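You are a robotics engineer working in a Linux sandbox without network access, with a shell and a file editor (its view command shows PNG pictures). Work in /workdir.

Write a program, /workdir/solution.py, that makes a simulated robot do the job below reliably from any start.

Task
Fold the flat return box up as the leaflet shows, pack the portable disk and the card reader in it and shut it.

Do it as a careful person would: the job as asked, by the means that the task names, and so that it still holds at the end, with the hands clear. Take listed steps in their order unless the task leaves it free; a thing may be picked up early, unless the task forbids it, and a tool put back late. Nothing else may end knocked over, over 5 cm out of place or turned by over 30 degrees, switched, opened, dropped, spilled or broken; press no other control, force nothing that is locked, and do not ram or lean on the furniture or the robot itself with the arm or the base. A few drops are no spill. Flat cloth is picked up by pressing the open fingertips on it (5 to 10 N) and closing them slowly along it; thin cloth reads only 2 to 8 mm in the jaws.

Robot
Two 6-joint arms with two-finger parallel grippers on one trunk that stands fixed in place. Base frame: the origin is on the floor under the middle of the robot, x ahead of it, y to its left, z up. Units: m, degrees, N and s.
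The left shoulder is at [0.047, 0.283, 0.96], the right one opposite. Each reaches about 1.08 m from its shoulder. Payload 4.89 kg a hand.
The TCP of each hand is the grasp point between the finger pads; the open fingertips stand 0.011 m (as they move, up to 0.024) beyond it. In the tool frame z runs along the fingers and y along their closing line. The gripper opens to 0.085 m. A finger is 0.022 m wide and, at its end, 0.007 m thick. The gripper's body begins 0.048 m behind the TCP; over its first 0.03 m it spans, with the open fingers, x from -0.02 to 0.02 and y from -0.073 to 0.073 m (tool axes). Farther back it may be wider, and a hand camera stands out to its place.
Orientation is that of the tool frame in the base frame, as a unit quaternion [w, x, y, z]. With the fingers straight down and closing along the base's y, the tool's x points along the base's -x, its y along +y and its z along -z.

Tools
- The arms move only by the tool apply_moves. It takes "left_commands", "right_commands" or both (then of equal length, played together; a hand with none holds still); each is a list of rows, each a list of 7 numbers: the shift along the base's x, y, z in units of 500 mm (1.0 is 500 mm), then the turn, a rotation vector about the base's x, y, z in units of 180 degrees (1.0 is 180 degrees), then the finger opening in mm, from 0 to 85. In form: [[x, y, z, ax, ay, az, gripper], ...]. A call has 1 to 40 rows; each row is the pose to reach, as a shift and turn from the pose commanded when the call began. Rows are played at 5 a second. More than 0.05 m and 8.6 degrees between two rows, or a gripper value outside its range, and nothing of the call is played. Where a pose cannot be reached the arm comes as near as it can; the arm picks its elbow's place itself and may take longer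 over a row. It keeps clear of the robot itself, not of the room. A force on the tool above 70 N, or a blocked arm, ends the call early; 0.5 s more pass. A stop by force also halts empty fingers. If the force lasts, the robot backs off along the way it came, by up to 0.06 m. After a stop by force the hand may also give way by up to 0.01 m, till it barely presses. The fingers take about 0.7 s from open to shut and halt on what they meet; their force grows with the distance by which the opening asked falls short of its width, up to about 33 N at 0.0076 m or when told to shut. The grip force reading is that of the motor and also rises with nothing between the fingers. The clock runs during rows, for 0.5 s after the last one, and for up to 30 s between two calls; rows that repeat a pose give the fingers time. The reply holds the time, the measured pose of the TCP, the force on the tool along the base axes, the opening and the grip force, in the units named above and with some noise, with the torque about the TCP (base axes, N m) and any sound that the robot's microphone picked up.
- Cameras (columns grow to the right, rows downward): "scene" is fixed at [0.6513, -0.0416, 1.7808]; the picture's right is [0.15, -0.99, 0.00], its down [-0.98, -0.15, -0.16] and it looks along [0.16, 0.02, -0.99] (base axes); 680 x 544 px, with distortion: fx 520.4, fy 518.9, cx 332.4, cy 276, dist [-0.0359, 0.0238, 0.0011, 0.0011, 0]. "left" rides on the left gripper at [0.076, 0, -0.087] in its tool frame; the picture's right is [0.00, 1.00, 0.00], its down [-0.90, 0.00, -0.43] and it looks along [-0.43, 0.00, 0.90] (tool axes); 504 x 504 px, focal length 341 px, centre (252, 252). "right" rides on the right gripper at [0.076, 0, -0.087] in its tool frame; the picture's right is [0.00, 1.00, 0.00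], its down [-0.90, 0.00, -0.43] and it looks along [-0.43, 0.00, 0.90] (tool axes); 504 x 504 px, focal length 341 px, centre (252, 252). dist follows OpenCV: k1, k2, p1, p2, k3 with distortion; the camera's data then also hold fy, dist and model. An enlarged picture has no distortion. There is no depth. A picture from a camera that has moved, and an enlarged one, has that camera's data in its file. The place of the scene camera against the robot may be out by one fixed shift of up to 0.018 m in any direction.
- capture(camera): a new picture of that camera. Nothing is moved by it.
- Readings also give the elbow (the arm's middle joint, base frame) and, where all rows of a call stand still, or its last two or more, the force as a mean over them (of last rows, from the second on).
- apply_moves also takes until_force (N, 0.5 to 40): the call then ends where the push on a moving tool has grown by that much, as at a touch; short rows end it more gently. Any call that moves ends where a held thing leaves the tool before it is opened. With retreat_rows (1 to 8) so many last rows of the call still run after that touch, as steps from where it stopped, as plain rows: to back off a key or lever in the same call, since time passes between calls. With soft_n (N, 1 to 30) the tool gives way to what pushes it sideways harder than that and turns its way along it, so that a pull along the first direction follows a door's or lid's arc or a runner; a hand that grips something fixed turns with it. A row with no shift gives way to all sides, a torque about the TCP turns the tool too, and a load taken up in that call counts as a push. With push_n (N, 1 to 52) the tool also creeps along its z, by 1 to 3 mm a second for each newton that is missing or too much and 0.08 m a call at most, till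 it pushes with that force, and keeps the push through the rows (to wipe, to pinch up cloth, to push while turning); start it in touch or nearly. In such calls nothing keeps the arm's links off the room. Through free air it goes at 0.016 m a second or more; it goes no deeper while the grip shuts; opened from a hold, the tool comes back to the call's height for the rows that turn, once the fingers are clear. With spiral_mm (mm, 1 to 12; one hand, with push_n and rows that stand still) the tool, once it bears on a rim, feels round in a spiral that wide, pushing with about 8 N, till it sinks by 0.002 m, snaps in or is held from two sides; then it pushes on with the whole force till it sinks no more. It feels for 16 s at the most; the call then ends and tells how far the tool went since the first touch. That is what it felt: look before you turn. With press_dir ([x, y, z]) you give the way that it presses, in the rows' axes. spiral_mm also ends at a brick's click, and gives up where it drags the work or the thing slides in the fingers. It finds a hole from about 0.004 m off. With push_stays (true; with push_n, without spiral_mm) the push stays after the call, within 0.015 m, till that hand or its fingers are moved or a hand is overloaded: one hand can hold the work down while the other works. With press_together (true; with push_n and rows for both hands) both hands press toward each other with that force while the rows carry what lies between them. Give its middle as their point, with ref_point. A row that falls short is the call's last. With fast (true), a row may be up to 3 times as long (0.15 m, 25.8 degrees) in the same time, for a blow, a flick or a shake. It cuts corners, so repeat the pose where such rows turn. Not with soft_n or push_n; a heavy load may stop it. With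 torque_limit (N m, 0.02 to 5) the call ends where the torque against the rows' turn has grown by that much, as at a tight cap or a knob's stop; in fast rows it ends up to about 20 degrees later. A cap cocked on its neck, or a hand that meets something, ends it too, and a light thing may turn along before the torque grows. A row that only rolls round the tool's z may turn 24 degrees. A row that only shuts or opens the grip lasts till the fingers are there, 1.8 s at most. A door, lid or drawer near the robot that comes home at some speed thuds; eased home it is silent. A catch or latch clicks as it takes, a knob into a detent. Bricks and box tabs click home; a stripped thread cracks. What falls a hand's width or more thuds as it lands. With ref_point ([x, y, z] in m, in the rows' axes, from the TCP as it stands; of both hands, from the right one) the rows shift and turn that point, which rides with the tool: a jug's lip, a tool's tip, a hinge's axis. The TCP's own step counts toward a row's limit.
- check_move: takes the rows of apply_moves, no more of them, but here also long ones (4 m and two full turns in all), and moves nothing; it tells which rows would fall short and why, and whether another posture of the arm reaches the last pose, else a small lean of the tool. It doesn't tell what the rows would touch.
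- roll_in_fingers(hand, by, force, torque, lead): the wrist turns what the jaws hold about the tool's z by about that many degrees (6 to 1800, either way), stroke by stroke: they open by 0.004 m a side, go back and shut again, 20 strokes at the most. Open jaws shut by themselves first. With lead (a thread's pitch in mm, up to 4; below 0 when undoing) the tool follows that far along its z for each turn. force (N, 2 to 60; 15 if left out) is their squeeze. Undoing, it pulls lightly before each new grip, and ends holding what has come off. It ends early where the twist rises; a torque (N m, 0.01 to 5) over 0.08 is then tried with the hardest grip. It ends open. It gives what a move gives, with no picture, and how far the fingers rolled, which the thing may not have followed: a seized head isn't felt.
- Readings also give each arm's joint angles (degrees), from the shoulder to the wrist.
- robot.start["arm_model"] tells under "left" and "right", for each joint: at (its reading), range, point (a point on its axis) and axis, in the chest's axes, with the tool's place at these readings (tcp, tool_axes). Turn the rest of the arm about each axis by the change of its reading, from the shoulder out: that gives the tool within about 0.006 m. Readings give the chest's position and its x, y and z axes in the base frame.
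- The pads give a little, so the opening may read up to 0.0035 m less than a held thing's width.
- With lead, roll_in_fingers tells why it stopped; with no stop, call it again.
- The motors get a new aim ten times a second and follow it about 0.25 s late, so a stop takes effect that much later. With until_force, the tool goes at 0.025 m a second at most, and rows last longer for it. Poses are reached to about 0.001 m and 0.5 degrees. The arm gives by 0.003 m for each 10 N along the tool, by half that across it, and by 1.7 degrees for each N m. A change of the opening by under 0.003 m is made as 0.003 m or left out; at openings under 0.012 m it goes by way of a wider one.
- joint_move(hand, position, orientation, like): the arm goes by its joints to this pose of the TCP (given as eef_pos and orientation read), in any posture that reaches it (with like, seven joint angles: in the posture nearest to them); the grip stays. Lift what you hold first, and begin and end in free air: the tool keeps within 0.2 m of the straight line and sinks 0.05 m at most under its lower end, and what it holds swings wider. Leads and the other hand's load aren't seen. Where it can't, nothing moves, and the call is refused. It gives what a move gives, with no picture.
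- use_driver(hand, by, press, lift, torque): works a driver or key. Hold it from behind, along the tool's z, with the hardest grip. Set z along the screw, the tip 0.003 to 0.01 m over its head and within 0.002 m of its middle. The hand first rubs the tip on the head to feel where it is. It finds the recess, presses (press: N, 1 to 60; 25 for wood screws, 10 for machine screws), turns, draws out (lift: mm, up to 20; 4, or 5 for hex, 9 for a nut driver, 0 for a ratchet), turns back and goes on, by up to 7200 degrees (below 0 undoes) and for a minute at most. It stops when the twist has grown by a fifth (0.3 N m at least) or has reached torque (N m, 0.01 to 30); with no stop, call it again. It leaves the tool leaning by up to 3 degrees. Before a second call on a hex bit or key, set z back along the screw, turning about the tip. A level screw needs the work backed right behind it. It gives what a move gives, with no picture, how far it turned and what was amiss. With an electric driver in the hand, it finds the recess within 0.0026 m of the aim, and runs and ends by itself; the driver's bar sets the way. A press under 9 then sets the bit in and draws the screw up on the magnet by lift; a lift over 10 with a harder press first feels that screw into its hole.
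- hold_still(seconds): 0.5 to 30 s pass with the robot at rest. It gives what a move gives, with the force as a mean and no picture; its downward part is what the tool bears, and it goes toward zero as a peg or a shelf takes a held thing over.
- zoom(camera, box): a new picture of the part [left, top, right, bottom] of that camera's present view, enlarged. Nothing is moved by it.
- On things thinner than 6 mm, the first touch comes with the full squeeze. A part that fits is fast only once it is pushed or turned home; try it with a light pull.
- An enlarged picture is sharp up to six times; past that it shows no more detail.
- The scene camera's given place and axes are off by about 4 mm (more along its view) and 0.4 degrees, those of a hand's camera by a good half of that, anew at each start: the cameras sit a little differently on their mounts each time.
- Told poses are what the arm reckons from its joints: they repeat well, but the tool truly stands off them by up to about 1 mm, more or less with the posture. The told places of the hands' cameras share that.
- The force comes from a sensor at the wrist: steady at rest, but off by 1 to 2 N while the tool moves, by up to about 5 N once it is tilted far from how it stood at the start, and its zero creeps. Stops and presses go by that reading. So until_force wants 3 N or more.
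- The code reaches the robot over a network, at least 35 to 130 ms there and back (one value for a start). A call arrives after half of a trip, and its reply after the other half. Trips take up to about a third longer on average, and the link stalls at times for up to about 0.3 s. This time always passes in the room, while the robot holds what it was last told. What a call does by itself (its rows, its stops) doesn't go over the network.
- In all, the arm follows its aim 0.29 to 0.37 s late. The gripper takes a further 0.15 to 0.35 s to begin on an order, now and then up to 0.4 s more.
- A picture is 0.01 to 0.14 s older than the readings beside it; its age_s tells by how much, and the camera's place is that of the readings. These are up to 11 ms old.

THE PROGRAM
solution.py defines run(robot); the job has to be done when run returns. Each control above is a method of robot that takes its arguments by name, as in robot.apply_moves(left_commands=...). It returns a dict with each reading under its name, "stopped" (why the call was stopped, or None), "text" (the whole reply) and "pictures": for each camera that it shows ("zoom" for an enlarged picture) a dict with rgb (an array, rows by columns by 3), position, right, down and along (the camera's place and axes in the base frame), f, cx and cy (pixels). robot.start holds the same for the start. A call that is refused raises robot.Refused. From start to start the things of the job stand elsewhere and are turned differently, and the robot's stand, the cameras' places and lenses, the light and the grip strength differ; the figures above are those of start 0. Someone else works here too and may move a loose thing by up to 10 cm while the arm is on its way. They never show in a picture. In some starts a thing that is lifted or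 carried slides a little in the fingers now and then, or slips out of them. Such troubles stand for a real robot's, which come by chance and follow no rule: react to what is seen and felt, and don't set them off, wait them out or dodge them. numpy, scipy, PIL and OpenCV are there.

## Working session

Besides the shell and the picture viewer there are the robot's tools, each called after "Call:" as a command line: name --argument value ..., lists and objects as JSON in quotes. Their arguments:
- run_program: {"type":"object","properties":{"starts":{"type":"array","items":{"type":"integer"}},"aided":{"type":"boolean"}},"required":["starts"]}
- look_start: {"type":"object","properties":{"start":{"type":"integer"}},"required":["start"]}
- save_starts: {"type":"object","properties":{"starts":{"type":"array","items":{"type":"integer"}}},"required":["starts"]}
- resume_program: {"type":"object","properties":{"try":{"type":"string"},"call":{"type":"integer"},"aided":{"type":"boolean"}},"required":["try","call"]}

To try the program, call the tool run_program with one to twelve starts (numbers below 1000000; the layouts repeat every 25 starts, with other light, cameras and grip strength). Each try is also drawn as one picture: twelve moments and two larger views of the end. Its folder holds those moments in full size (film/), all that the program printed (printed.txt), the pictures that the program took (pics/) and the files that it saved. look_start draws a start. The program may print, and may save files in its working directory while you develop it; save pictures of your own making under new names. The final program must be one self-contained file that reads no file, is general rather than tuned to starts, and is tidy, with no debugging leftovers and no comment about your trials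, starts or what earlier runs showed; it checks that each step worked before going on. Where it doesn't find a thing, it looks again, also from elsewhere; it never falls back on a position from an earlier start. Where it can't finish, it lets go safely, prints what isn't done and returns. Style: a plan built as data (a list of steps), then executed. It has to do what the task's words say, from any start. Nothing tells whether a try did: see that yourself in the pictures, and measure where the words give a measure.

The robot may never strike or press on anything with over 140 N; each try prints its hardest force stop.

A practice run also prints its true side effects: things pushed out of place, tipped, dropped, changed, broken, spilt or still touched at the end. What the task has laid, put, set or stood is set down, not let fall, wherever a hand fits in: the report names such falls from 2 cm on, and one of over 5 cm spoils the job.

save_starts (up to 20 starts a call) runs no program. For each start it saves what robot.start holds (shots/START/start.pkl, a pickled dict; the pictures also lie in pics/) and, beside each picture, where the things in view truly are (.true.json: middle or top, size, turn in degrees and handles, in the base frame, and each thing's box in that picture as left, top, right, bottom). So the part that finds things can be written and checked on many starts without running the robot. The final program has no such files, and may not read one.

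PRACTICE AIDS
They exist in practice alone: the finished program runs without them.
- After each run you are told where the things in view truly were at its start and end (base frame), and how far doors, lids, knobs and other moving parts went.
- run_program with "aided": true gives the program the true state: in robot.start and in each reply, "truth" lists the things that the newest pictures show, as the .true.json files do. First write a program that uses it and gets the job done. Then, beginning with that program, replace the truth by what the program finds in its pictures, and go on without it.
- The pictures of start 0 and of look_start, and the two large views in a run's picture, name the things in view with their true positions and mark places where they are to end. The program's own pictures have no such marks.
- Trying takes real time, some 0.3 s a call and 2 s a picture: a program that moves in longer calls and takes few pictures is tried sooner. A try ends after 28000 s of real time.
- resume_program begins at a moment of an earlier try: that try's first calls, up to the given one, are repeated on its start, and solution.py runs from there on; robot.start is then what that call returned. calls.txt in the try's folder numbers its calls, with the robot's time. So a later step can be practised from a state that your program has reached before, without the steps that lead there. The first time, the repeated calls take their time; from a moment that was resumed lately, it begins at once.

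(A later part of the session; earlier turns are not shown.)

View /workdir/v/m0.png

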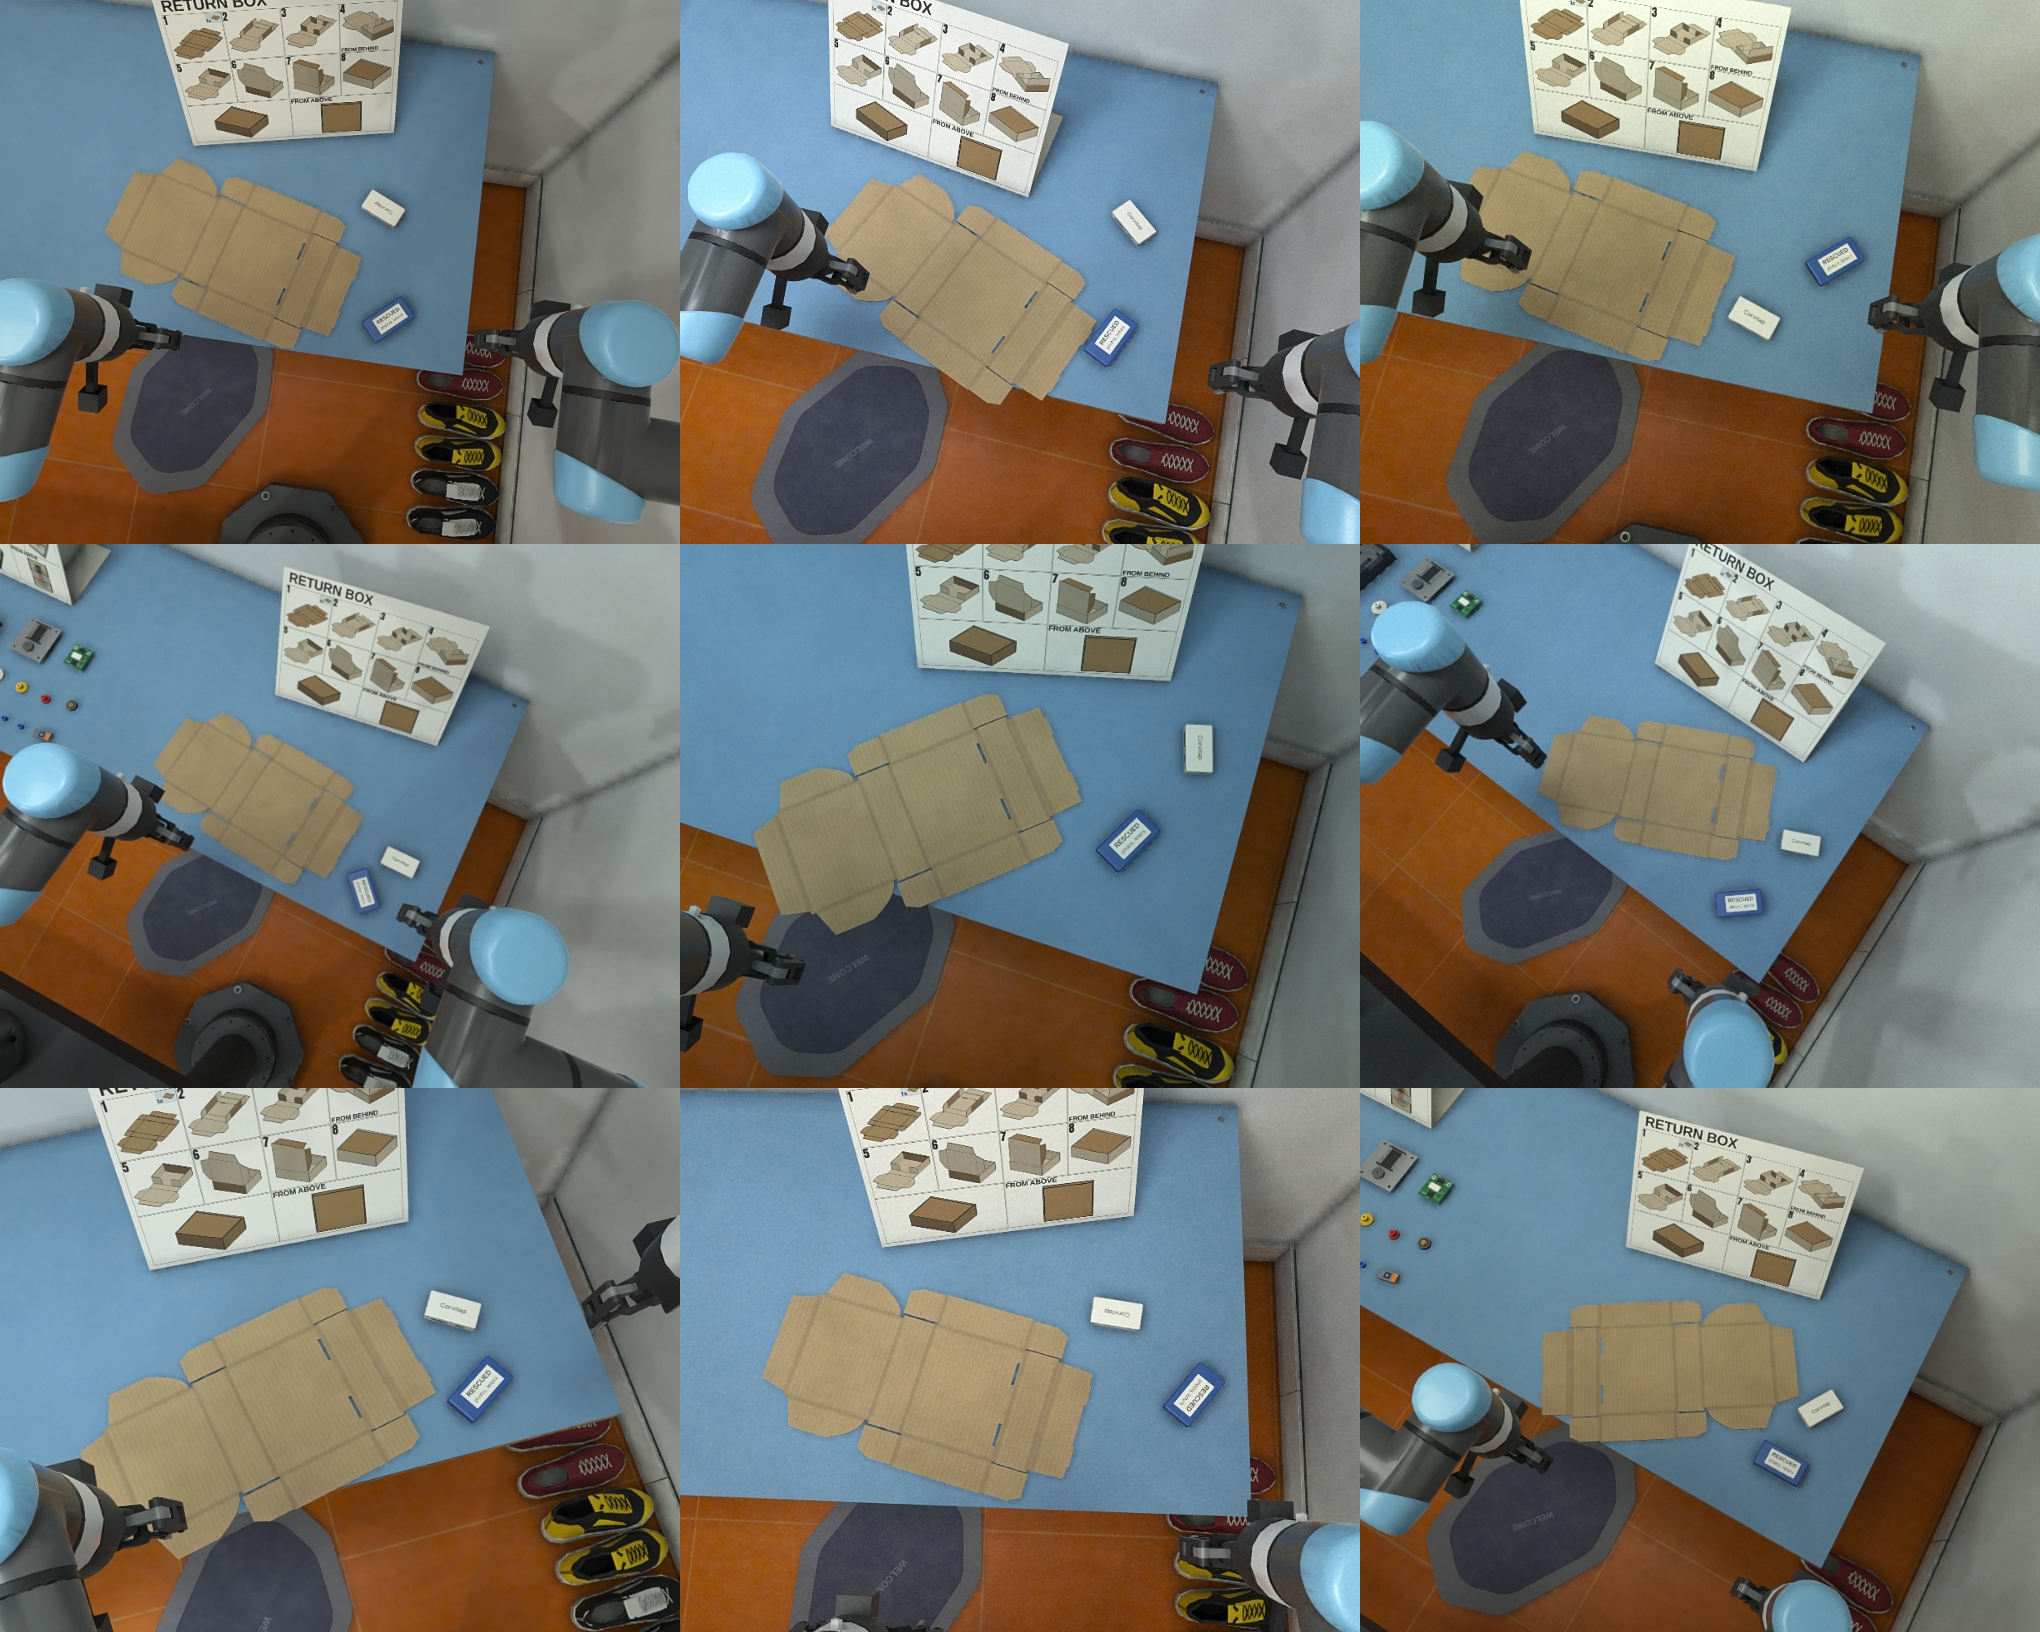

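View /workdir/v/m1.png

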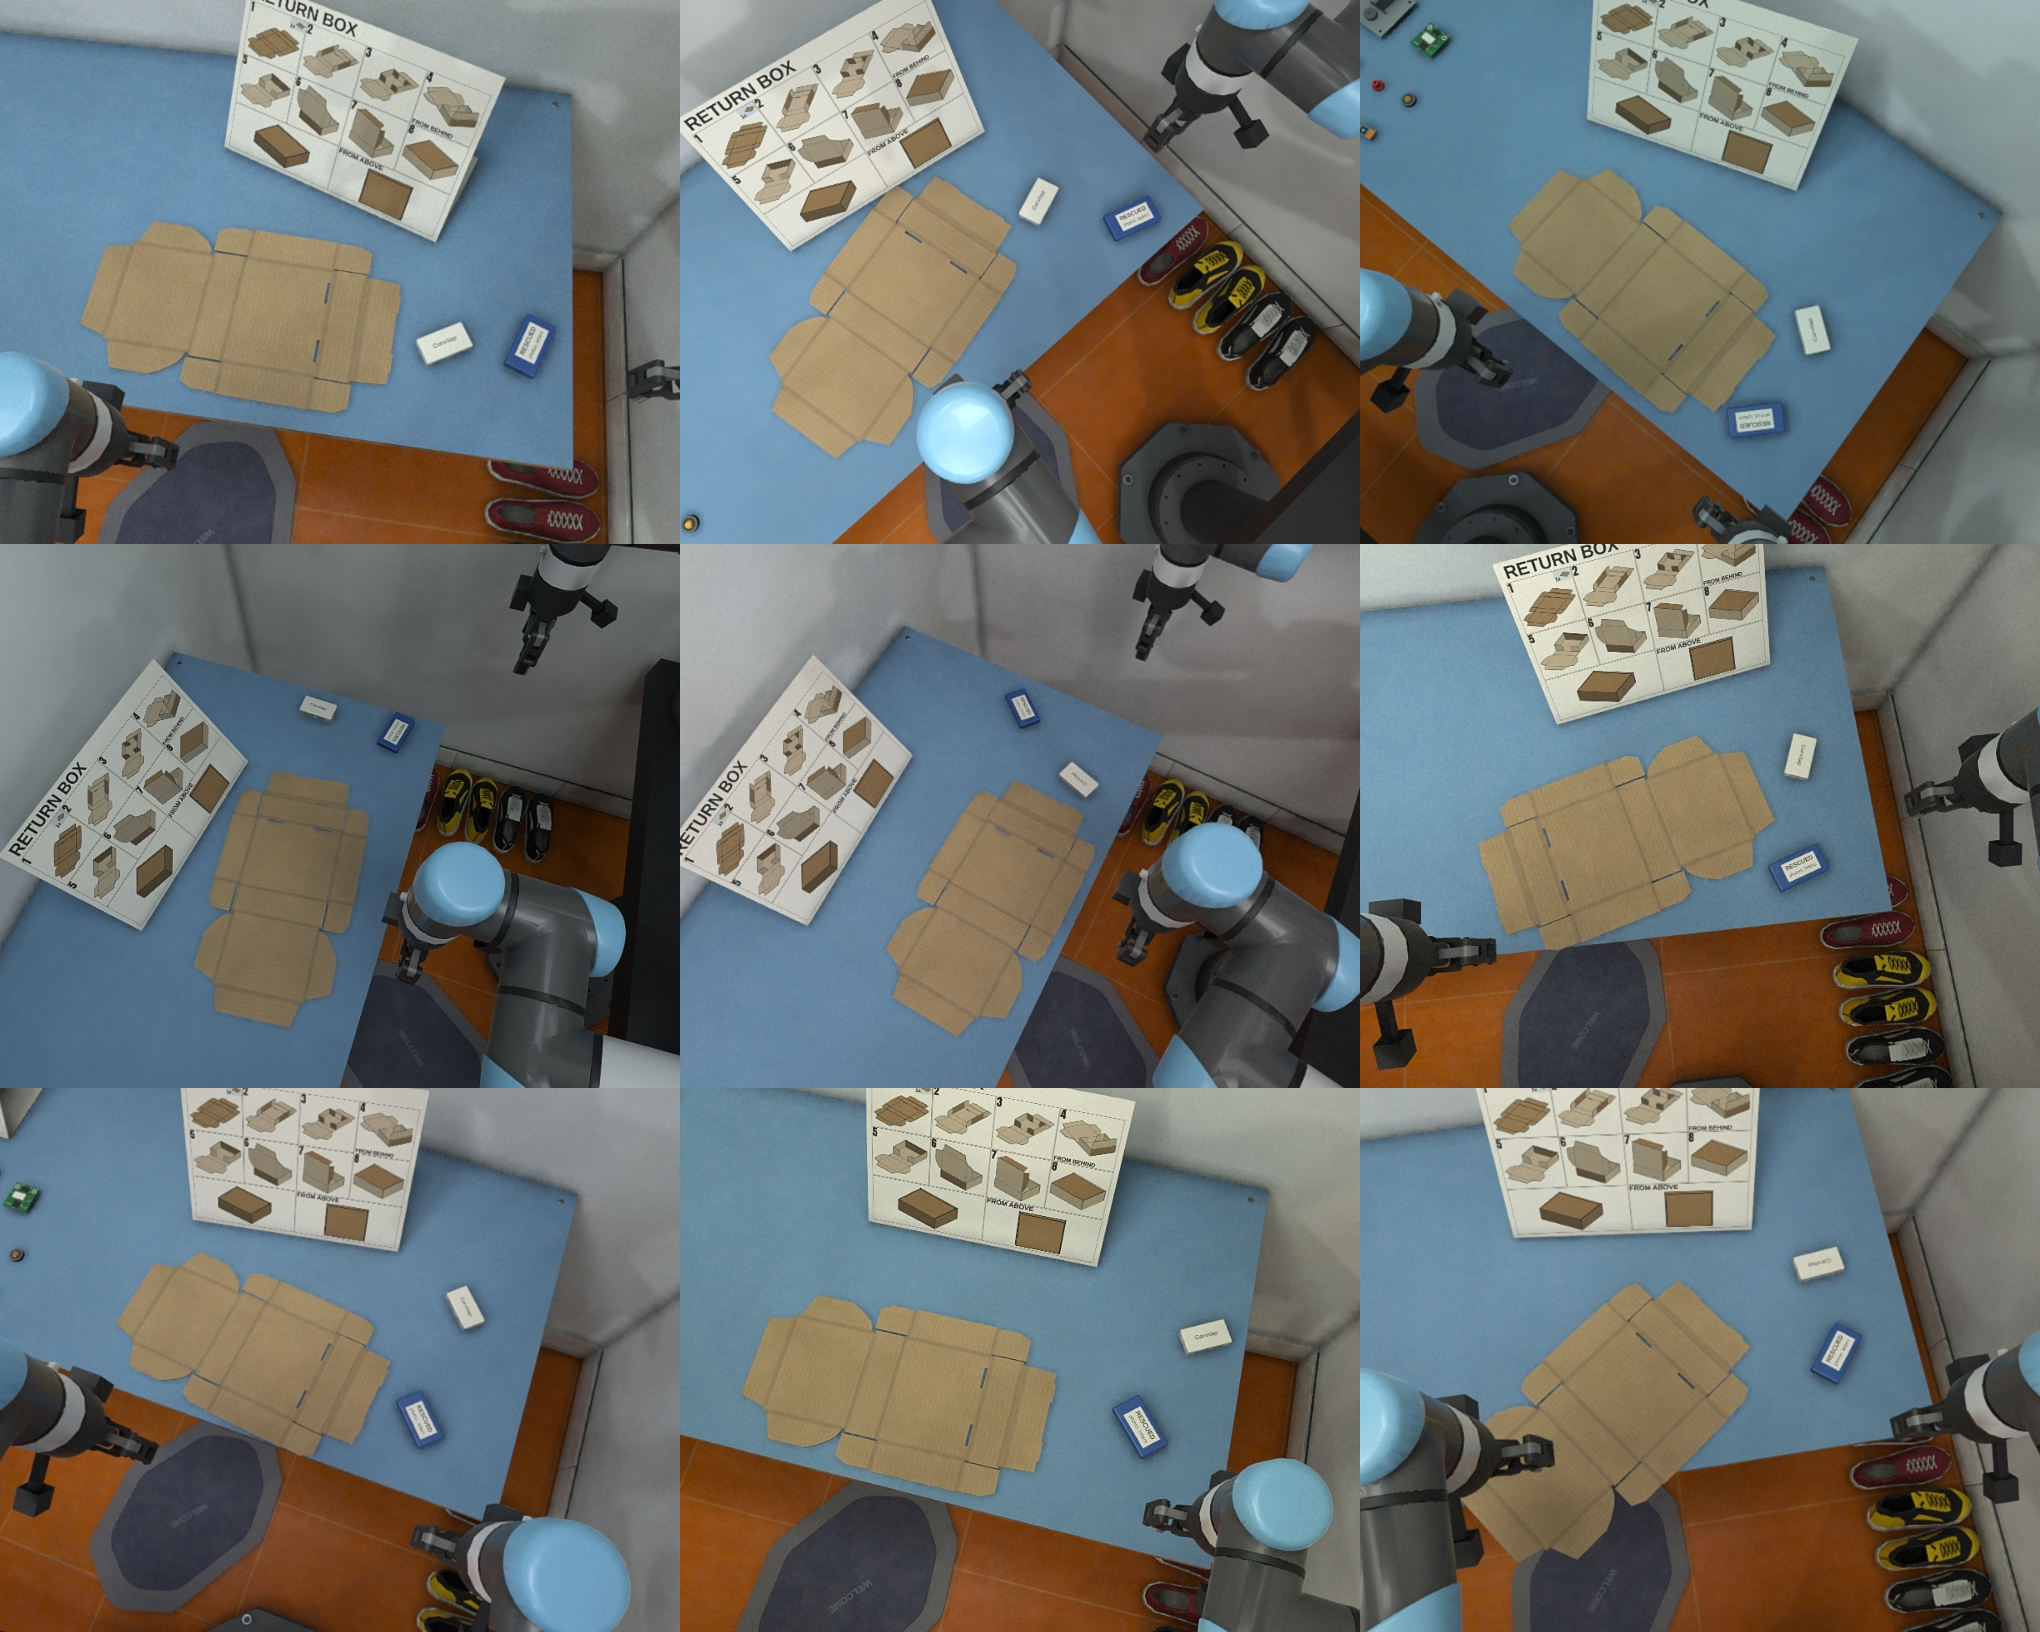

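View /workdir/v/m2.png

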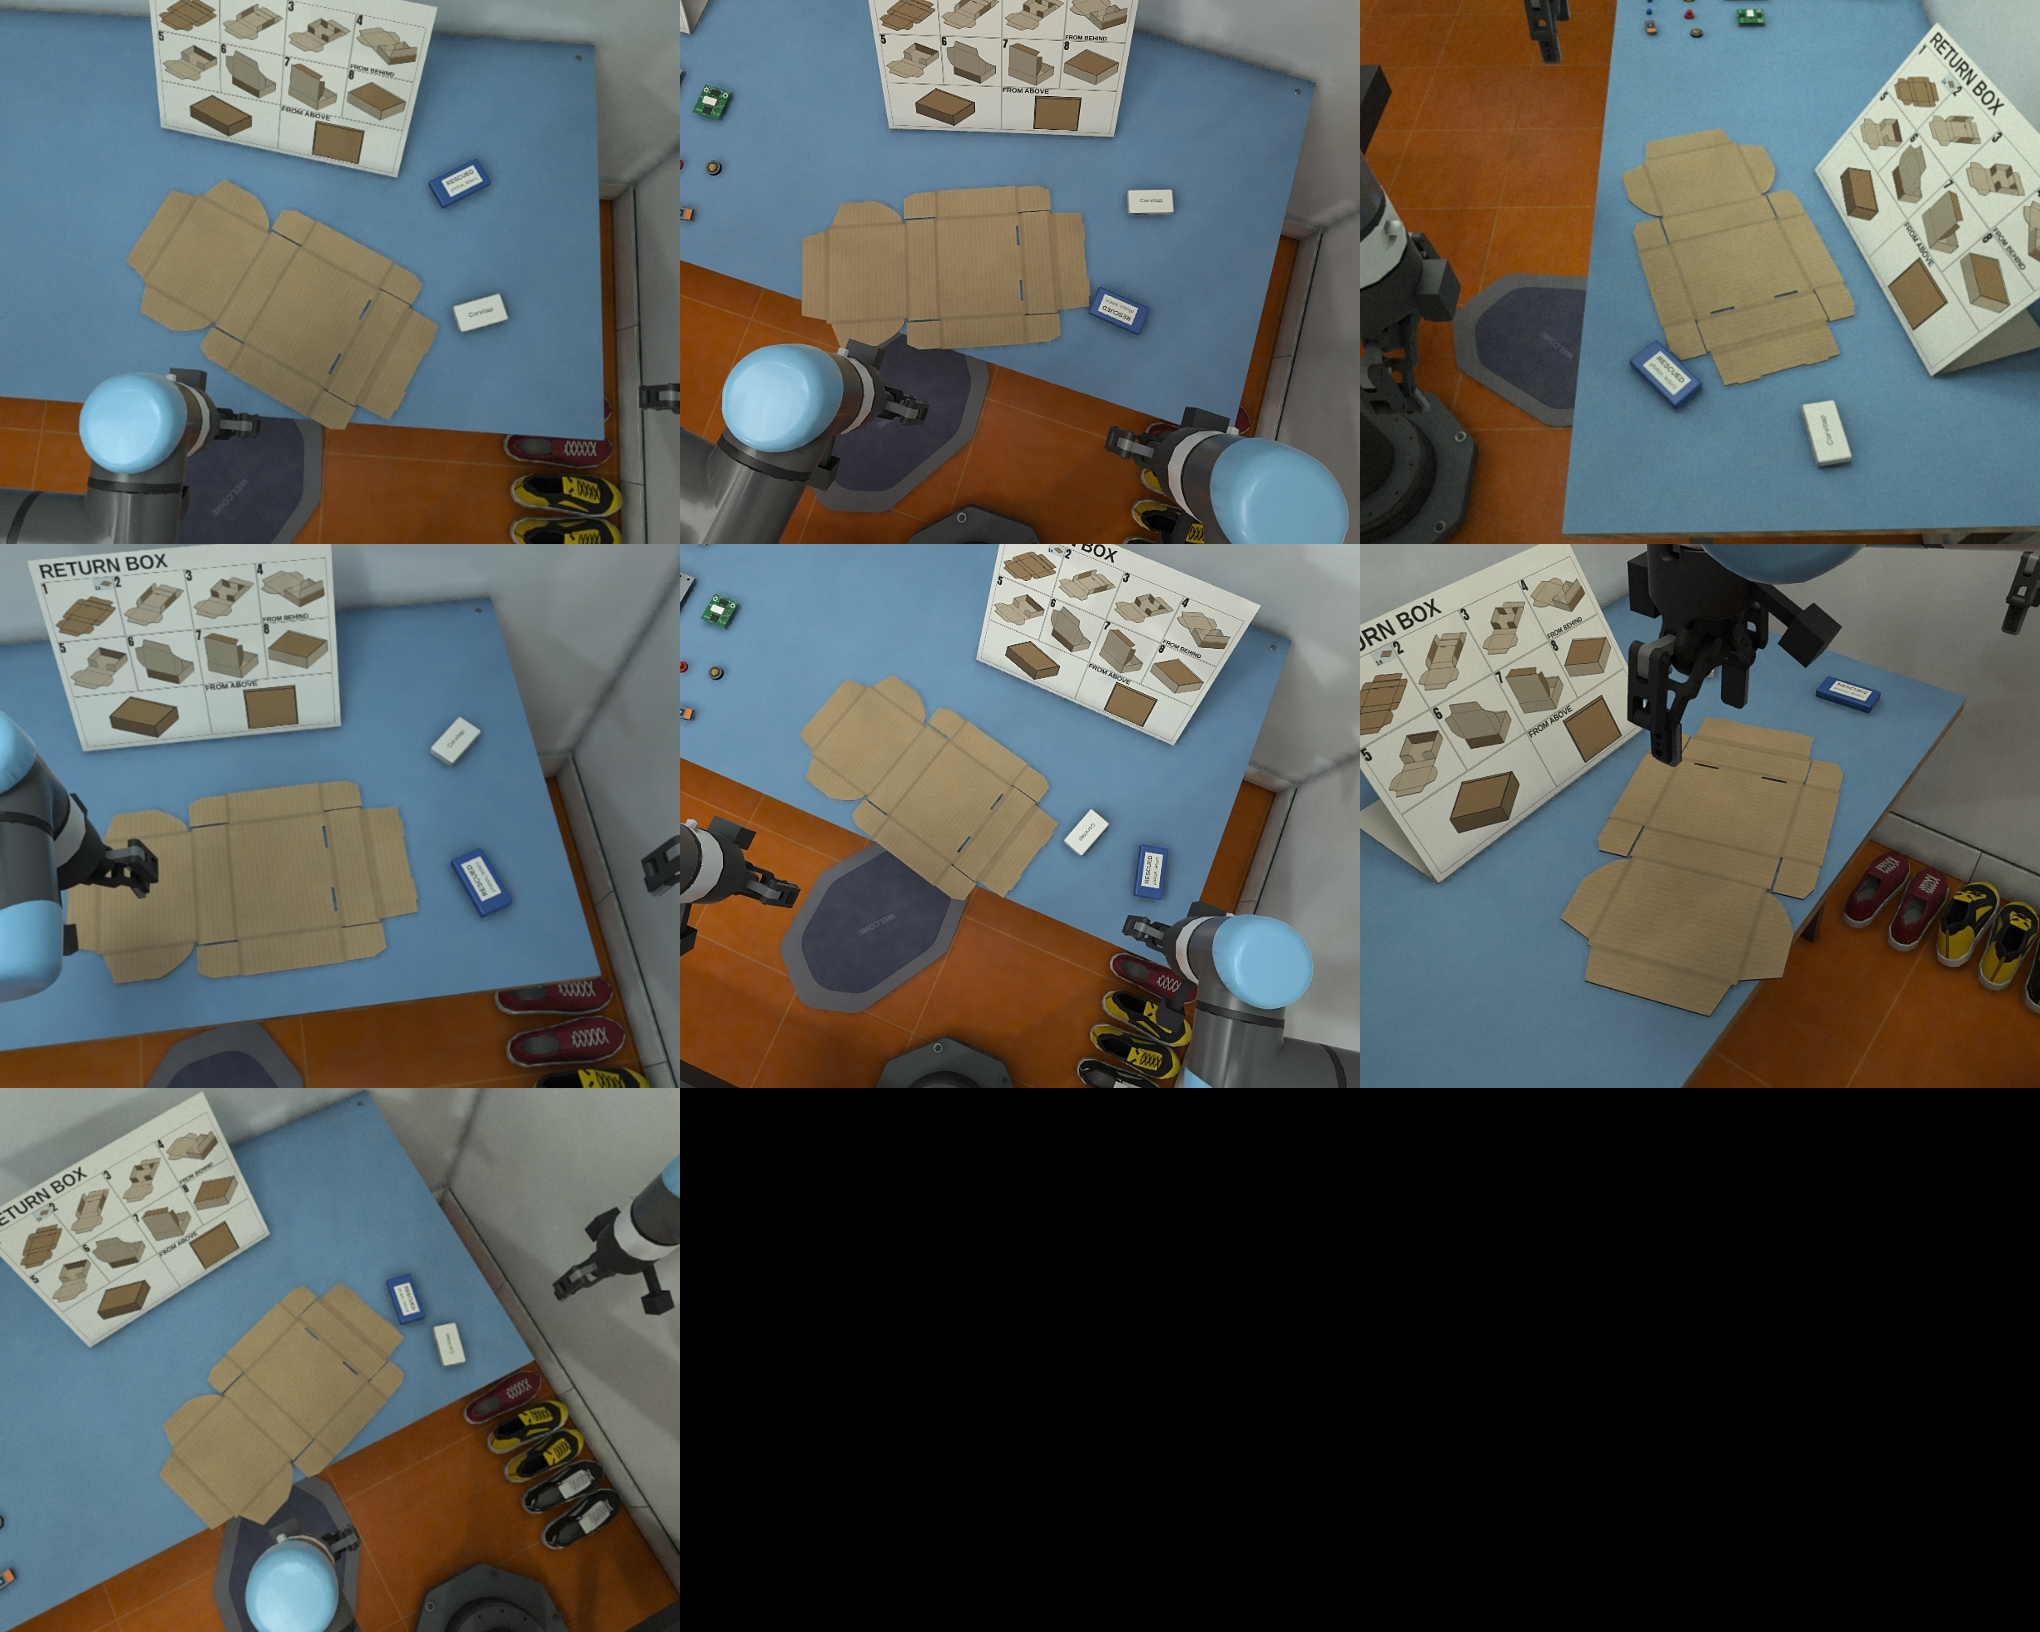

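```bash
cd /workdir; python3 -c "
import json,pickle,numpy as np
for s in range(25):
    T={}
    for c in ['scene','left','right']:
        for t in json.load(open(f'shots/{s}/pics/000_{c}.true.json'))['things']: T[t['name']]=t
    d=pickle.load(open(f'shots/{s}/start.pkl','rb'))
    b=T['flat return box']; l=T.get('flat return box back wall')
    v=np.array(l['centre'])-b['centre']
    f=lambda n:(T[n]['centre'],T[n]['yaw'],T[n]['size']) if n in T else None
    print(s,b['centre'],b['size'],b['yaw'],round(np.degrees(np.arctan2(v[1],v[0]))),f('portable disk'),f('card reader'),d['chest position'], [n for n in T if 'return box' not in n and n not in('portable disk','card reader')][:3])
for s in range(25):
    d=pickle.load(open(f'shots/{s}/start.pkl','rb'))
    p=d['pictures']['scene']
    print(s,d['left_eef_pos'],d['right_eef_pos'],d['left_orientation'],p['position'],p['along'],p['f'],d['pictures']['left']['f'],d['pictures']['left']['rgb'].shape,p['rgb'].shape,p.get('model'), d['arm_model']['left']['point'][1])
"
cat > solution.py <<'E'
from PIL import Image
def run(robot):
    r=robot.zoom(camera='scene',box=[150,0,280,100]); Image.fromarray(r['pictures']['zoom']['rgb']).save('z1.png')
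    print(r.keys(), r['text'], {k:v for k,v in r['pictures']['zoom'].items() if k!='rgb'}, r['pictures']['zoom']['rgb'].shape)
    r=robot.zoom(camera='scene',box=[275,0,405,100]); Image.fromarray(r['pictures']['zoom']['rgb']).save('z2.png')
    r=robot.zoom(camera='scene',box=[170,60,405,150]); Image.fromarray(r['pictures']['zoom']['rgb']).save('z3.png')
    r=robot.zoom(camera='scene',box=[95,140,375,360]); Image.fromarray(r['pictures']['zoom']['rgb']).save('z4.png')
    r=robot.zoom(camera='scene',box=[95,150,235,290]); Image.fromarray(r['pictures']['zoom']['rgb']).save('z5.png')
    r=robot.zoom(camera='scene',box=[235,200,375,360]); Image.fromarray(r['pictures']['zoom']['rgb']).save('z6.png')
    r=robot.apply_moves(left_commands=[[0,0,0,0,0,0,0]]*5)
    print(r.keys(), r['text'], r['pictures'].keys())
    print(dir(robot))
E
```

```text
0 [0.817, 0.13, 0.741] [0.183, 0.153, 0.003] -15.0 75 ([0.735, -0.142, 0.748], -48.0, [0.096, 0.052, 0.016]) ([0.958, -0.103, 0.748], 65.0, [0.08, 0.044, 0.017]) [0.0001, 0.0001, 0.9602] []
1 [0.786, 0.054, 0.741] [0.183, 0.153, 0.003] -22.0 68 ([0.771, -0.181, 0.748], -24.0, [0.096, 0.052, 0.016]) ([0.995, -0.183, 0.748], -131.0, [0.08, 0.044, 0.017]) [0.0, -0.0001, 0.96] []
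2 [0.764, 0.176, 0.741] [0.183, 0.153, 0.003] -10.0 80 ([0.844, -0.197, 0.748], -48.0, [0.096, 0.052, 0.016]) ([0.714, -0.075, 0.748], -108.0, [0.08, 0.044, 0.017]) [-0.0001, -0.0001, 0.96] []
3 [0.776, 0.139, 0.741] [0.183, 0.153, 0.003] -5.0 84 ([0.687, -0.129, 0.748], -137.0, [0.096, 0.052, 0.016]) ([0.783, -0.176, 0.748], -90.0, [0.08, 0.044, 0.017]) [0.0, -0.0001, 0.96] []
4 [0.823, 0.153, 0.741] [0.183, 0.153, 0.003] 41.0 131 ([0.842, -0.132, 0.748], -28.0, [0.096, 0.052, 0.016]) ([1.021, -0.198, 0.748], -165.0, [0.08, 0.044, 0.017]) [0.0001, -0.0001, 0.96] []
5 [0.839, 0.11, 0.741] [0.183, 0.153, 0.003] 26.0 116 ([0.703, -0.127, 0.748], -49.0, [0.096, 0.052, 0.016]) ([0.882, -0.159, 0.748], -65.0, [0.08, 0.044, 0.017]) [0.0001, -0.0001, 0.96] []
6 [0.74, 0.161, 0.741] [0.183, 0.153, 0.003] 12.0 102 ([0.684, -0.104, 0.748], -57.0, [0.096, 0.052, 0.016]) ([0.814, -0.102, 0.748], -121.0, [0.08, 0.044, 0.017]) [0.0001, -0.0002, 0.9597] []
7 [0.826, 0.149, 0.741] [0.183, 0.153, 0.003] -15.0 75 ([0.833, -0.213, 0.748], 141.0, [0.096, 0.052, 0.016]) ([0.96, -0.09, 0.748], 83.0, [0.08, 0.044, 0.017]) [-0.0, -0.0, 0.9601] []Traceback (most recent call last):
  File "<string>", line 9, in <module>
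    v=np.array(l['centre'])-b['centre']
               ~^^^^^^^^^^
TypeError: 'NoneType' object is not subscriptable
```

Call:
run_program --starts '[0]'

```text
start 0: the program ran to its end; ended at 6 s after 7 calls; force stops 0; side effects: none; picture: runs/003_start0/film.png
truly, at the start (base frame, m): flat return box middle [0.817, 0.13, 0.741], turned -15.0 degrees; portable disk middle [0.735, -0.142, 0.748], turned -48.0 degrees; flat return box inside top [0.817, 0.131, 0.743], turned -15.0 degrees; card reader middle [0.958, -0.103, 0.748], turned 65.0 degrees; flat return box left back ear middle [0.728, 0.259, 0.741], turned to 0.0 degrees (shut 90.0, open 0.0); flat return box left side middle [0.702, 0.16, 0.741], turned to -0.0 degrees (shut 90.0, open 0.0); flat return box left front ear middle [0.676, 0.06, 0.741], turned to -0.0 degrees (shut 90.0, open 0.0); flat return box left lid wing middle [0.765, 0.355, 0.741], turned to 0.0 degrees (shut 90.0, open 0.0); flat return box back wall middle [0.843, 0.229, 0.741], turned to -0.0 degrees (shut 90.0, open 0.0); flat return box lid middle [0.868, 0.324, 0.741], turned to 0.0 degrees (shut 90.0, open 0.0); flat return box front wall middle [0.79, 0.03, 0.741], turned to -0.0 degrees (shut 90.0, open 0.0); flat return box wall top middle [0.783, 0.001, 0.741], turned to -0.0 degrees (shut 90.0, open 0.0); flat return box inner wall middle [0.775, -0.028, 0.741], turned to -0.0 degrees (shut 90.0, open 0.0); flat return box lid flap middle [0.891, 0.415, 0.741], turned to 0.0 degrees (shut 90.0, open 0.0); flat return box right back ear middle [0.957, 0.199, 0.741], turned to 0.0 degrees (shut 90.0, open 0.0); flat return box right side middle [0.931, 0.1, 0.741], turned to -0.0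 degrees (shut 90.0, open 0.0)
truly, at the end (base frame, m): flat return box middle [0.817, 0.13, 0.741], turned -15.0 degrees; portable disk middle [0.735, -0.142, 0.748], turned -48.0 degrees; flat return box inside top [0.817, 0.131, 0.743], turned -15.0 degrees; card reader middle [0.958, -0.103, 0.748], turned 65.0 degrees; flat return box left back ear middle [0.728, 0.259, 0.741], turned to 0.0 degrees (shut 90.0, open 0.0); flat return box left side middle [0.702, 0.16, 0.741], turned to -0.0 degrees (shut 90.0, open 0.0); flat return box left front ear middle [0.676, 0.06, 0.741], turned to -0.0 degrees (shut 90.0, open 0.0); flat return box left lid wing middle [0.765, 0.355, 0.741], turned to 0.0 degrees (shut 90.0, open 0.0); flat return box back wall middle [0.843, 0.229, 0.741], turned to -0.0 degrees (shut 90.0, open 0.0); flat return box lid middle [0.868, 0.324, 0.741], turned to 0.0 degrees (shut 90.0, open 0.0); flat return box front wall middle [0.79, 0.03, 0.741], turned to -0.0 degrees (shut 90.0, open 0.0); flat return box wall top middle [0.783, 0.001, 0.741], turned to -0.0 degrees (shut 90.0, open 0.0); flat return box inner wall middle [0.775, -0.028, 0.741], turned to -0.0 degrees (shut 90.0, open 0.0); flat return box lid flap middle [0.891, 0.415, 0.741], turned to 0.0 degrees (shut 90.0, open 0.0); flat return box right back ear middle [0.957, 0.199, 0.741], turned to 0.0 degrees (shut 90.0, open 0.0); flat return box right side middle [0.931, 0.1, 0.741], turned to -0.0 degrees (shut 90.0, open 0.0)
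truly, parts that move: flat return box left back ear turns from 90 (shut) to 0 (open) degrees: 0 at the start, 0 to 0 on the way, 0 at the end; flat return box left side turns from 90 (shut) to 0 (open) degrees: -0 at the start, -0 to -0 on the way, -0 at the end; flat return box left front ear turns from 90 (shut) to 0 (open) degrees: -0 at the start, -0 to -0 on the way, -0 at the end; flat return box left lid wing turns from 90 (shut) to 0 (open) degrees: 0 at the start, 0 to 0 on the way, 0 at the end; flat return box back wall turns from 90 (shut) to 0 (open) degrees: -0 at the start, -0 to -0 on the way, -0 at the end; flat return box lid turns from 90 (shut) to 0 (open) degrees: 0 at the start, 0 to 0 on the way, 0 at the end; flat return box front wall turns from 90 (shut) to 0 (open) degrees: -0 at the start, -0 to -0 on the way, -0 at the end; flat return box wall top turns from 90 (shut) to 0 (open) degrees: -0 at the start, -0 to -0 on the way, -0 at the end
dict_keys(['stopped', 'text', '5.14 times; it has an f, cx and cy of its own', 'pictures']) 5.14 times; it has an f, cx and cy of its own {'position': array([ 0.6513, -0.0416,  1.7808]), 'right': array([ 0.1475, -0.9891,  0.    ]), 'down': array([-0.9768, -0.1456, -0.1571]), 'along': array([ 0.1554,  0.0232, -0.9876]), 'f': 2674.9, 'cx': 950.9, 'cy': 1450.0, 'age_s': 0.052} (545, 680, 3)
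dict_keys(['stopped', 'text', 'clock', 'left_eef_pos', 'left_orientation', 'left_contact_force', 'left_mean force', 'left_ft_torque', 'left_finger_gap', 'left_finger_force', 'left_joint angles', 'left_elbow', 'right_eef_pos', 'right_orientation', 'right_contact_force', 'right_mean force', 'right_ft_torque', 'right_finger_gap', 'right_finger_force', 'right_joint angles', 'right_elbow', "left joints allow a turn about the tool's z of", 'chest position', 'chest axes', 'pictures']) clock: 5.8
left_eef_pos: [0.6379, 0.2317, 1.0442]
left_orientation: [0.0, 0.0, 1.0, 0.0]
left_contact_force: [0.2, 0.1, 0.1]
left_mean force: [-0.01, 0.05, -0.01]
left_ft_torque: [-0.01, 0.03, 0.0]
left_finger_gap: 0.0
left_finger_force: 25.7
left_joint angles: [5.3, 15.0, 0.0, 87.4, 102.4, 90.0, 5.3]
left_elbow: [0.169, 0.403, 1.3709]
right_eef_pos: [0.6965, -0.302, 1.0321]
right_orientation: [0.0, 0.0, 1.0, 0.0]
right_contact_force: [0.2, 0.4, -0.1]
right_mean force: [-0.04, -0.09, -0.1]
right_ft_torque: [-0.06, 0.02, -0.01]
right_finger_gap: 0.0851
right_finger_force: 0.0
right_joint angles: [-1.4, 20.7, 0.0, 81.6, 102.3, 90.0, -1.4]
right_elbow: [0.211, -0.417, 1.3568]
left joints allow a turn about the tool's z of: [180.0, -170.0]
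chest position: [0.0001, 0.0001, 0.9602]
chest axes: [[1.0, 0.0, 0.0], [0.0, 1.0, 0.0], [0.0, 0.0, 1.0]] dict_keys([])
['Refused', '__class__', '__delattr__', '__dict__', '__dir__', '__doc__', '__eq__', '__firstlineno__', '__format__', '__ge__', '__getattr__', '__getattribute__', '__getstate__', '__gt__', '__hash__', '__init__', '__init_subclass__', '__le__', '__lt__', '__module__', '__ne__', '__new__', '__reduce__', '__reduce_ex__', '__repr__', '__setattr__', '__sizeof__', '__static_attributes__', '__str__', '__subclasshook__', '__weakref__', '_answer', '_n', 'start']
```

```bash
cd /workdir; ls -R runs | head -40; cat runs/003_start0/calls.txt; python3 -c "
from PIL import Image
import glob
W=Image.new('RGB',(680*3,545*2))
for i in range(6):
    W.paste(Image.open(glob.glob(f'runs/003_start0/**/z{i+1}.png',recursive=True)[0]),((i%3)*680,(i//3)*545))
W.save('v/z.png')
"; cat > tab.py <<'E'
import json,pickle,numpy as np
for s in range(25):
    T={}
    for c in ['scene','left','right']:
        for t in json.load(open(f'shots/{s}/pics/000_{c}.true.json'))['things']: T[t['name']]=t
    d=pickle.load(open(f'shots/{s}/start.pkl','rb'))
    b=T['flat return box']
    f=lambda n:(T[n]['centre'][:2],T[n]['yaw']) if n in T else None
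    p=d['pictures']['scene']
    print(s,b['centre'],b['yaw'],f('portable disk'),f('card reader'),d['left_eef_pos'],d['right_eef_pos'],p['position'],p['f'],d['pictures']['left']['f'],p.get('model'), len(T))
E
python3 tab.py
```

```text
runs:
003_start0

runs/003_start0:
calls.txt
film
film.png
pics
printed.txt
solution.py
z1.png
z2.png
z3.png
z4.png
z5.png
z6.png

runs/003_start0/film:
00_0s.png
01_0s.png
02_0s.png
03_6s.png
04_6s.png
05_6s.png
06_6s.png
07_6s.png
08_6s.png
09_6s.png
10_6s.png
11_6s.png

runs/003_start0/pics:
000_left.json
000_left.png
000_right.json
000_right.png
000_scene.json
000_scene.png
001_zoom.json
001_zoom.png
1 0.1 s zoom
2 0.6 s zoom
3 1.0 s zoom
4 1.5 s zoom
5 1.9 s zoom
6 2.4 s zoom
7 5.8 s apply_moves
0 [0.817, 0.13, 0.741] -15.0 ([0.735, -0.142], -48.0) ([0.958, -0.103], 65.0) [0.638, 0.2314, 1.0443] [0.6966, -0.302, 1.0321] [ 0.6513 -0.0416  1.7808] 520.4 341.2 radial 16
1 [0.786, 0.054, 0.741] -22.0 ([0.771, -0.181], -24.0) ([0.995, -0.183], -131.0) [0.7057, 0.2523, 0.9798] [0.6772, -0.3341, 1.0351] [ 0.5369 -0.0622  1.7677] 583.1 341.2 radial 16
2 [0.764, 0.176, 0.741] -10.0 ([0.844, -0.197], -48.0) ([0.714, -0.075], -108.0) [0.6668, 0.2977, 1.0322] [0.6826, -0.2529, 1.0495] [ 0.5263 -0.0056  1.7688] 596.7 341.2 radial 16
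3 [0.776, 0.139, 0.741] -5.0 ([0.687, -0.129], -137.0) ([0.783, -0.176], -90.0) [0.6145, 0.2247, 1.0465] [0.6634, -0.2448, 1.0768] [ 0.6286 -0.0824  1.7395] 429.7 341.2 radial 16
4 [0.823, 0.153, 0.741] 41.0 ([0.842, -0.132], -28.0) ([1.021, -0.198], -165.0) [0.5311, 0.268, 1.0122] [0.5048, -0.2438, 1.0449] [ 0.6329 -0.0169  1.7916] 663.7 341.2 radial 12
5 [0.839, 0.11, 0.741] 26.0 ([0.703, -0.127], -49.0) ([0.882, -0.159], -65.0) [0.6624, 0.321, 1.0064] [0.5335, -0.1702, 0.9875] [ 0.5905 -0.0842  1.6966] 453.7 341.2 radial 14
6 [0.74, 0.161, 0.741] 12.0 ([0.684, -0.104], -57.0) ([0.814, -0.102], -121.0) [0.5627, 0.3617, 1.0696] [0.6776, -0.2354, 0.9884] [0.4831 0.1712 1.7175] 677.4 341.2 radial 16
7 [0.826, 0.149, 0.741] -15.0 ([0.833, -0.213], 141.0) ([0.96, -0.09], 83.0) [0.5222, 0.2031, 1.0349] [0.6204, -0.1884, 1.0122] [0.6675 0.0594 1.7745] 660.1 341.2 radial 12
8 [0.81, 0.241, 0.741] -148.0 ([0.782, -0.095], -90.0) ([0.915, -0.113], -31.0) [0.5413, 0.2643, 1.0697] [0.53, -0.182, 1.0704] [ 0.4987 -0.066   2.0928] 709.7 341.2 radial 10
9 [0.827, 0.224, 0.741] -2.0 ([0.829, -0.18], -21.0) ([0.813, -0.044], -60.0) [0.5577, 0.3409, 0.9863] [0.7076, -0.2851, 0.9906] [0.494  0.0853 1.7394] 643.2 341.2 radial 14
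10 [0.845, 0.191, 0.741] 14.0 ([0.672, -0.184], -106.0) ([0.808, -0.078], -69.0) [0.5866, 0.2328, 1.0096] [0.7012, -0.2328, 1.0148] [0.5828 0.1812 1.7715] 581.2 341.2 radial 15
11 [0.77, -0.013, 0.741] -2.0 ([0.711, -0.26], 134.0) ([0.895, -0.246], 51.0) [0.5501, 0.1062, 1.0287] [0.5755, -0.3089, 0.9753] [ 0.6581 -0.1603  1.7741] 582.8 341.2 radial 16
12 [0.824, 0.169, 0.741] 7.0 ([0.7, -0.188], 78.0) ([0.891, -0.192], 177.0) [0.5676, 0.2917, 0.9818] [0.5191, -0.2116, 1.0611] [0.6418 0.4467 1.7112] 489.7 341.2 radial 15
13 [0.764, 0.148, 0.741] -1.0 ([0.914, -0.212], 140.0) ([0.721, -0.103], -17.0) [0.5289, 0.1862, 1.0138] [0.7025, -0.3165, 0.99] [0.6383 0.3769 1.7176] 492.2 341.2 radial 15
14 [0.762, 0.154, 0.741] -165.0 ([0.688, -0.199], -72.0) ([0.89, -0.234], 159.0) [0.5867, 0.2782, 1.0757] [0.7119, -0.3565, 1.005] [0.559  0.0061 1.7326] 561.4 341.2 radial 14
15 [0.75, 0.15, 0.741] -6.0 ([0.728, -0.127], -137.0) ([0.963, -0.145], -138.0) [0.5049, 0.2426, 1.0558] [0.5219, -0.2046, 1.03] [ 0.5004 -0.0457  1.7152] 539.7 341.2 radial 13
16 [0.812, 0.089, 0.741] 1.0 ([0.843, -0.249], -138.0) ([1.024, -0.329], -61.0) [0.4064, 0.5771, 0.9806] [0.6598, -0.3097, 1.0076] [ 0.5235 -0.1089  1.8922] 709.7 341.2 radial 9
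17 [0.792, 0.181, 0.741] 36.0 ([0.799, -0.16], -38.0) ([0.961, -0.164], 97.0) [0.6508, 0.3201, 1.0763] [0.6278, -0.1924, 1.0057] [0.5469 0.12   1.7467] 616.7 341.2 radial 16
18 [0.763, 0.172, 0.741] -25.0 ([1.008, -0.06], -59.0) ([0.785, -0.098], -70.0) [0.5848, 0.2828, 0.9943] [0.6474, -0.293, 0.9996] [0.5889 0.1239 1.7926] 649.5 341.2 radial 16
19 [0.755, 0.198, 0.741] 22.0 ([0.752, -0.058], 84.0) ([0.96, -0.058], -71.0) [0.5099, 0.2327, 1.0327] [0.5499, -0.1087, 1.0682] [0.5608 0.0758 1.7389] 568.7 341.2 radial 16
20 [0.833, 0.095, 0.741] 16.0 ([0.72, -0.093], -47.0) ([0.928, -0.181], 98.0) [0.5936, 0.2048, 1.082] [0.5173, -0.2169, 1.0304] [ 0.75   -0.4907  1.5317] 627.9 341.2 radial 11
21 [0.804, 0.178, 0.741] 1.0 ([0.752, -0.11], 17.0) ([0.994, -0.121], -47.0) [0.7011, 0.3666, 1.0192] [0.6214, -0.2358, 1.073] [0.4353 0.1524 1.704 ] 689.0 341.2 radial 16
22 [0.774, 0.243, 0.741] -14.0 ([0.795, -0.149], 13.0) ([0.816, -0.012], 162.0) [0.5387, 0.3679, 1.0676] [0.6686, -0.1574, 0.9929] [0.6121 0.0535 1.7587] 548.5 341.2 radial 14
23 [0.78, 0.157, 0.741] 17.0 ([0.759, -0.179], -176.0) ([1.009, -0.125], -66.0) [0.6669, 0.3878, 1.0678] [0.5401, -0.1481, 0.9757] [0.4207 0.7476 1.3901] 686.3 341.2 radial 16
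24 [0.817, 0.16, 0.741] 20.0 ([0.868, -0.084], 170.0) ([0.747, -0.113], -15.0) [0.5402, 0.2822, 0.9886] [0.7015, -0.2671, 0.9973] [0.588  0.2228 1.7601] 539.4 341.2 radial 16
```

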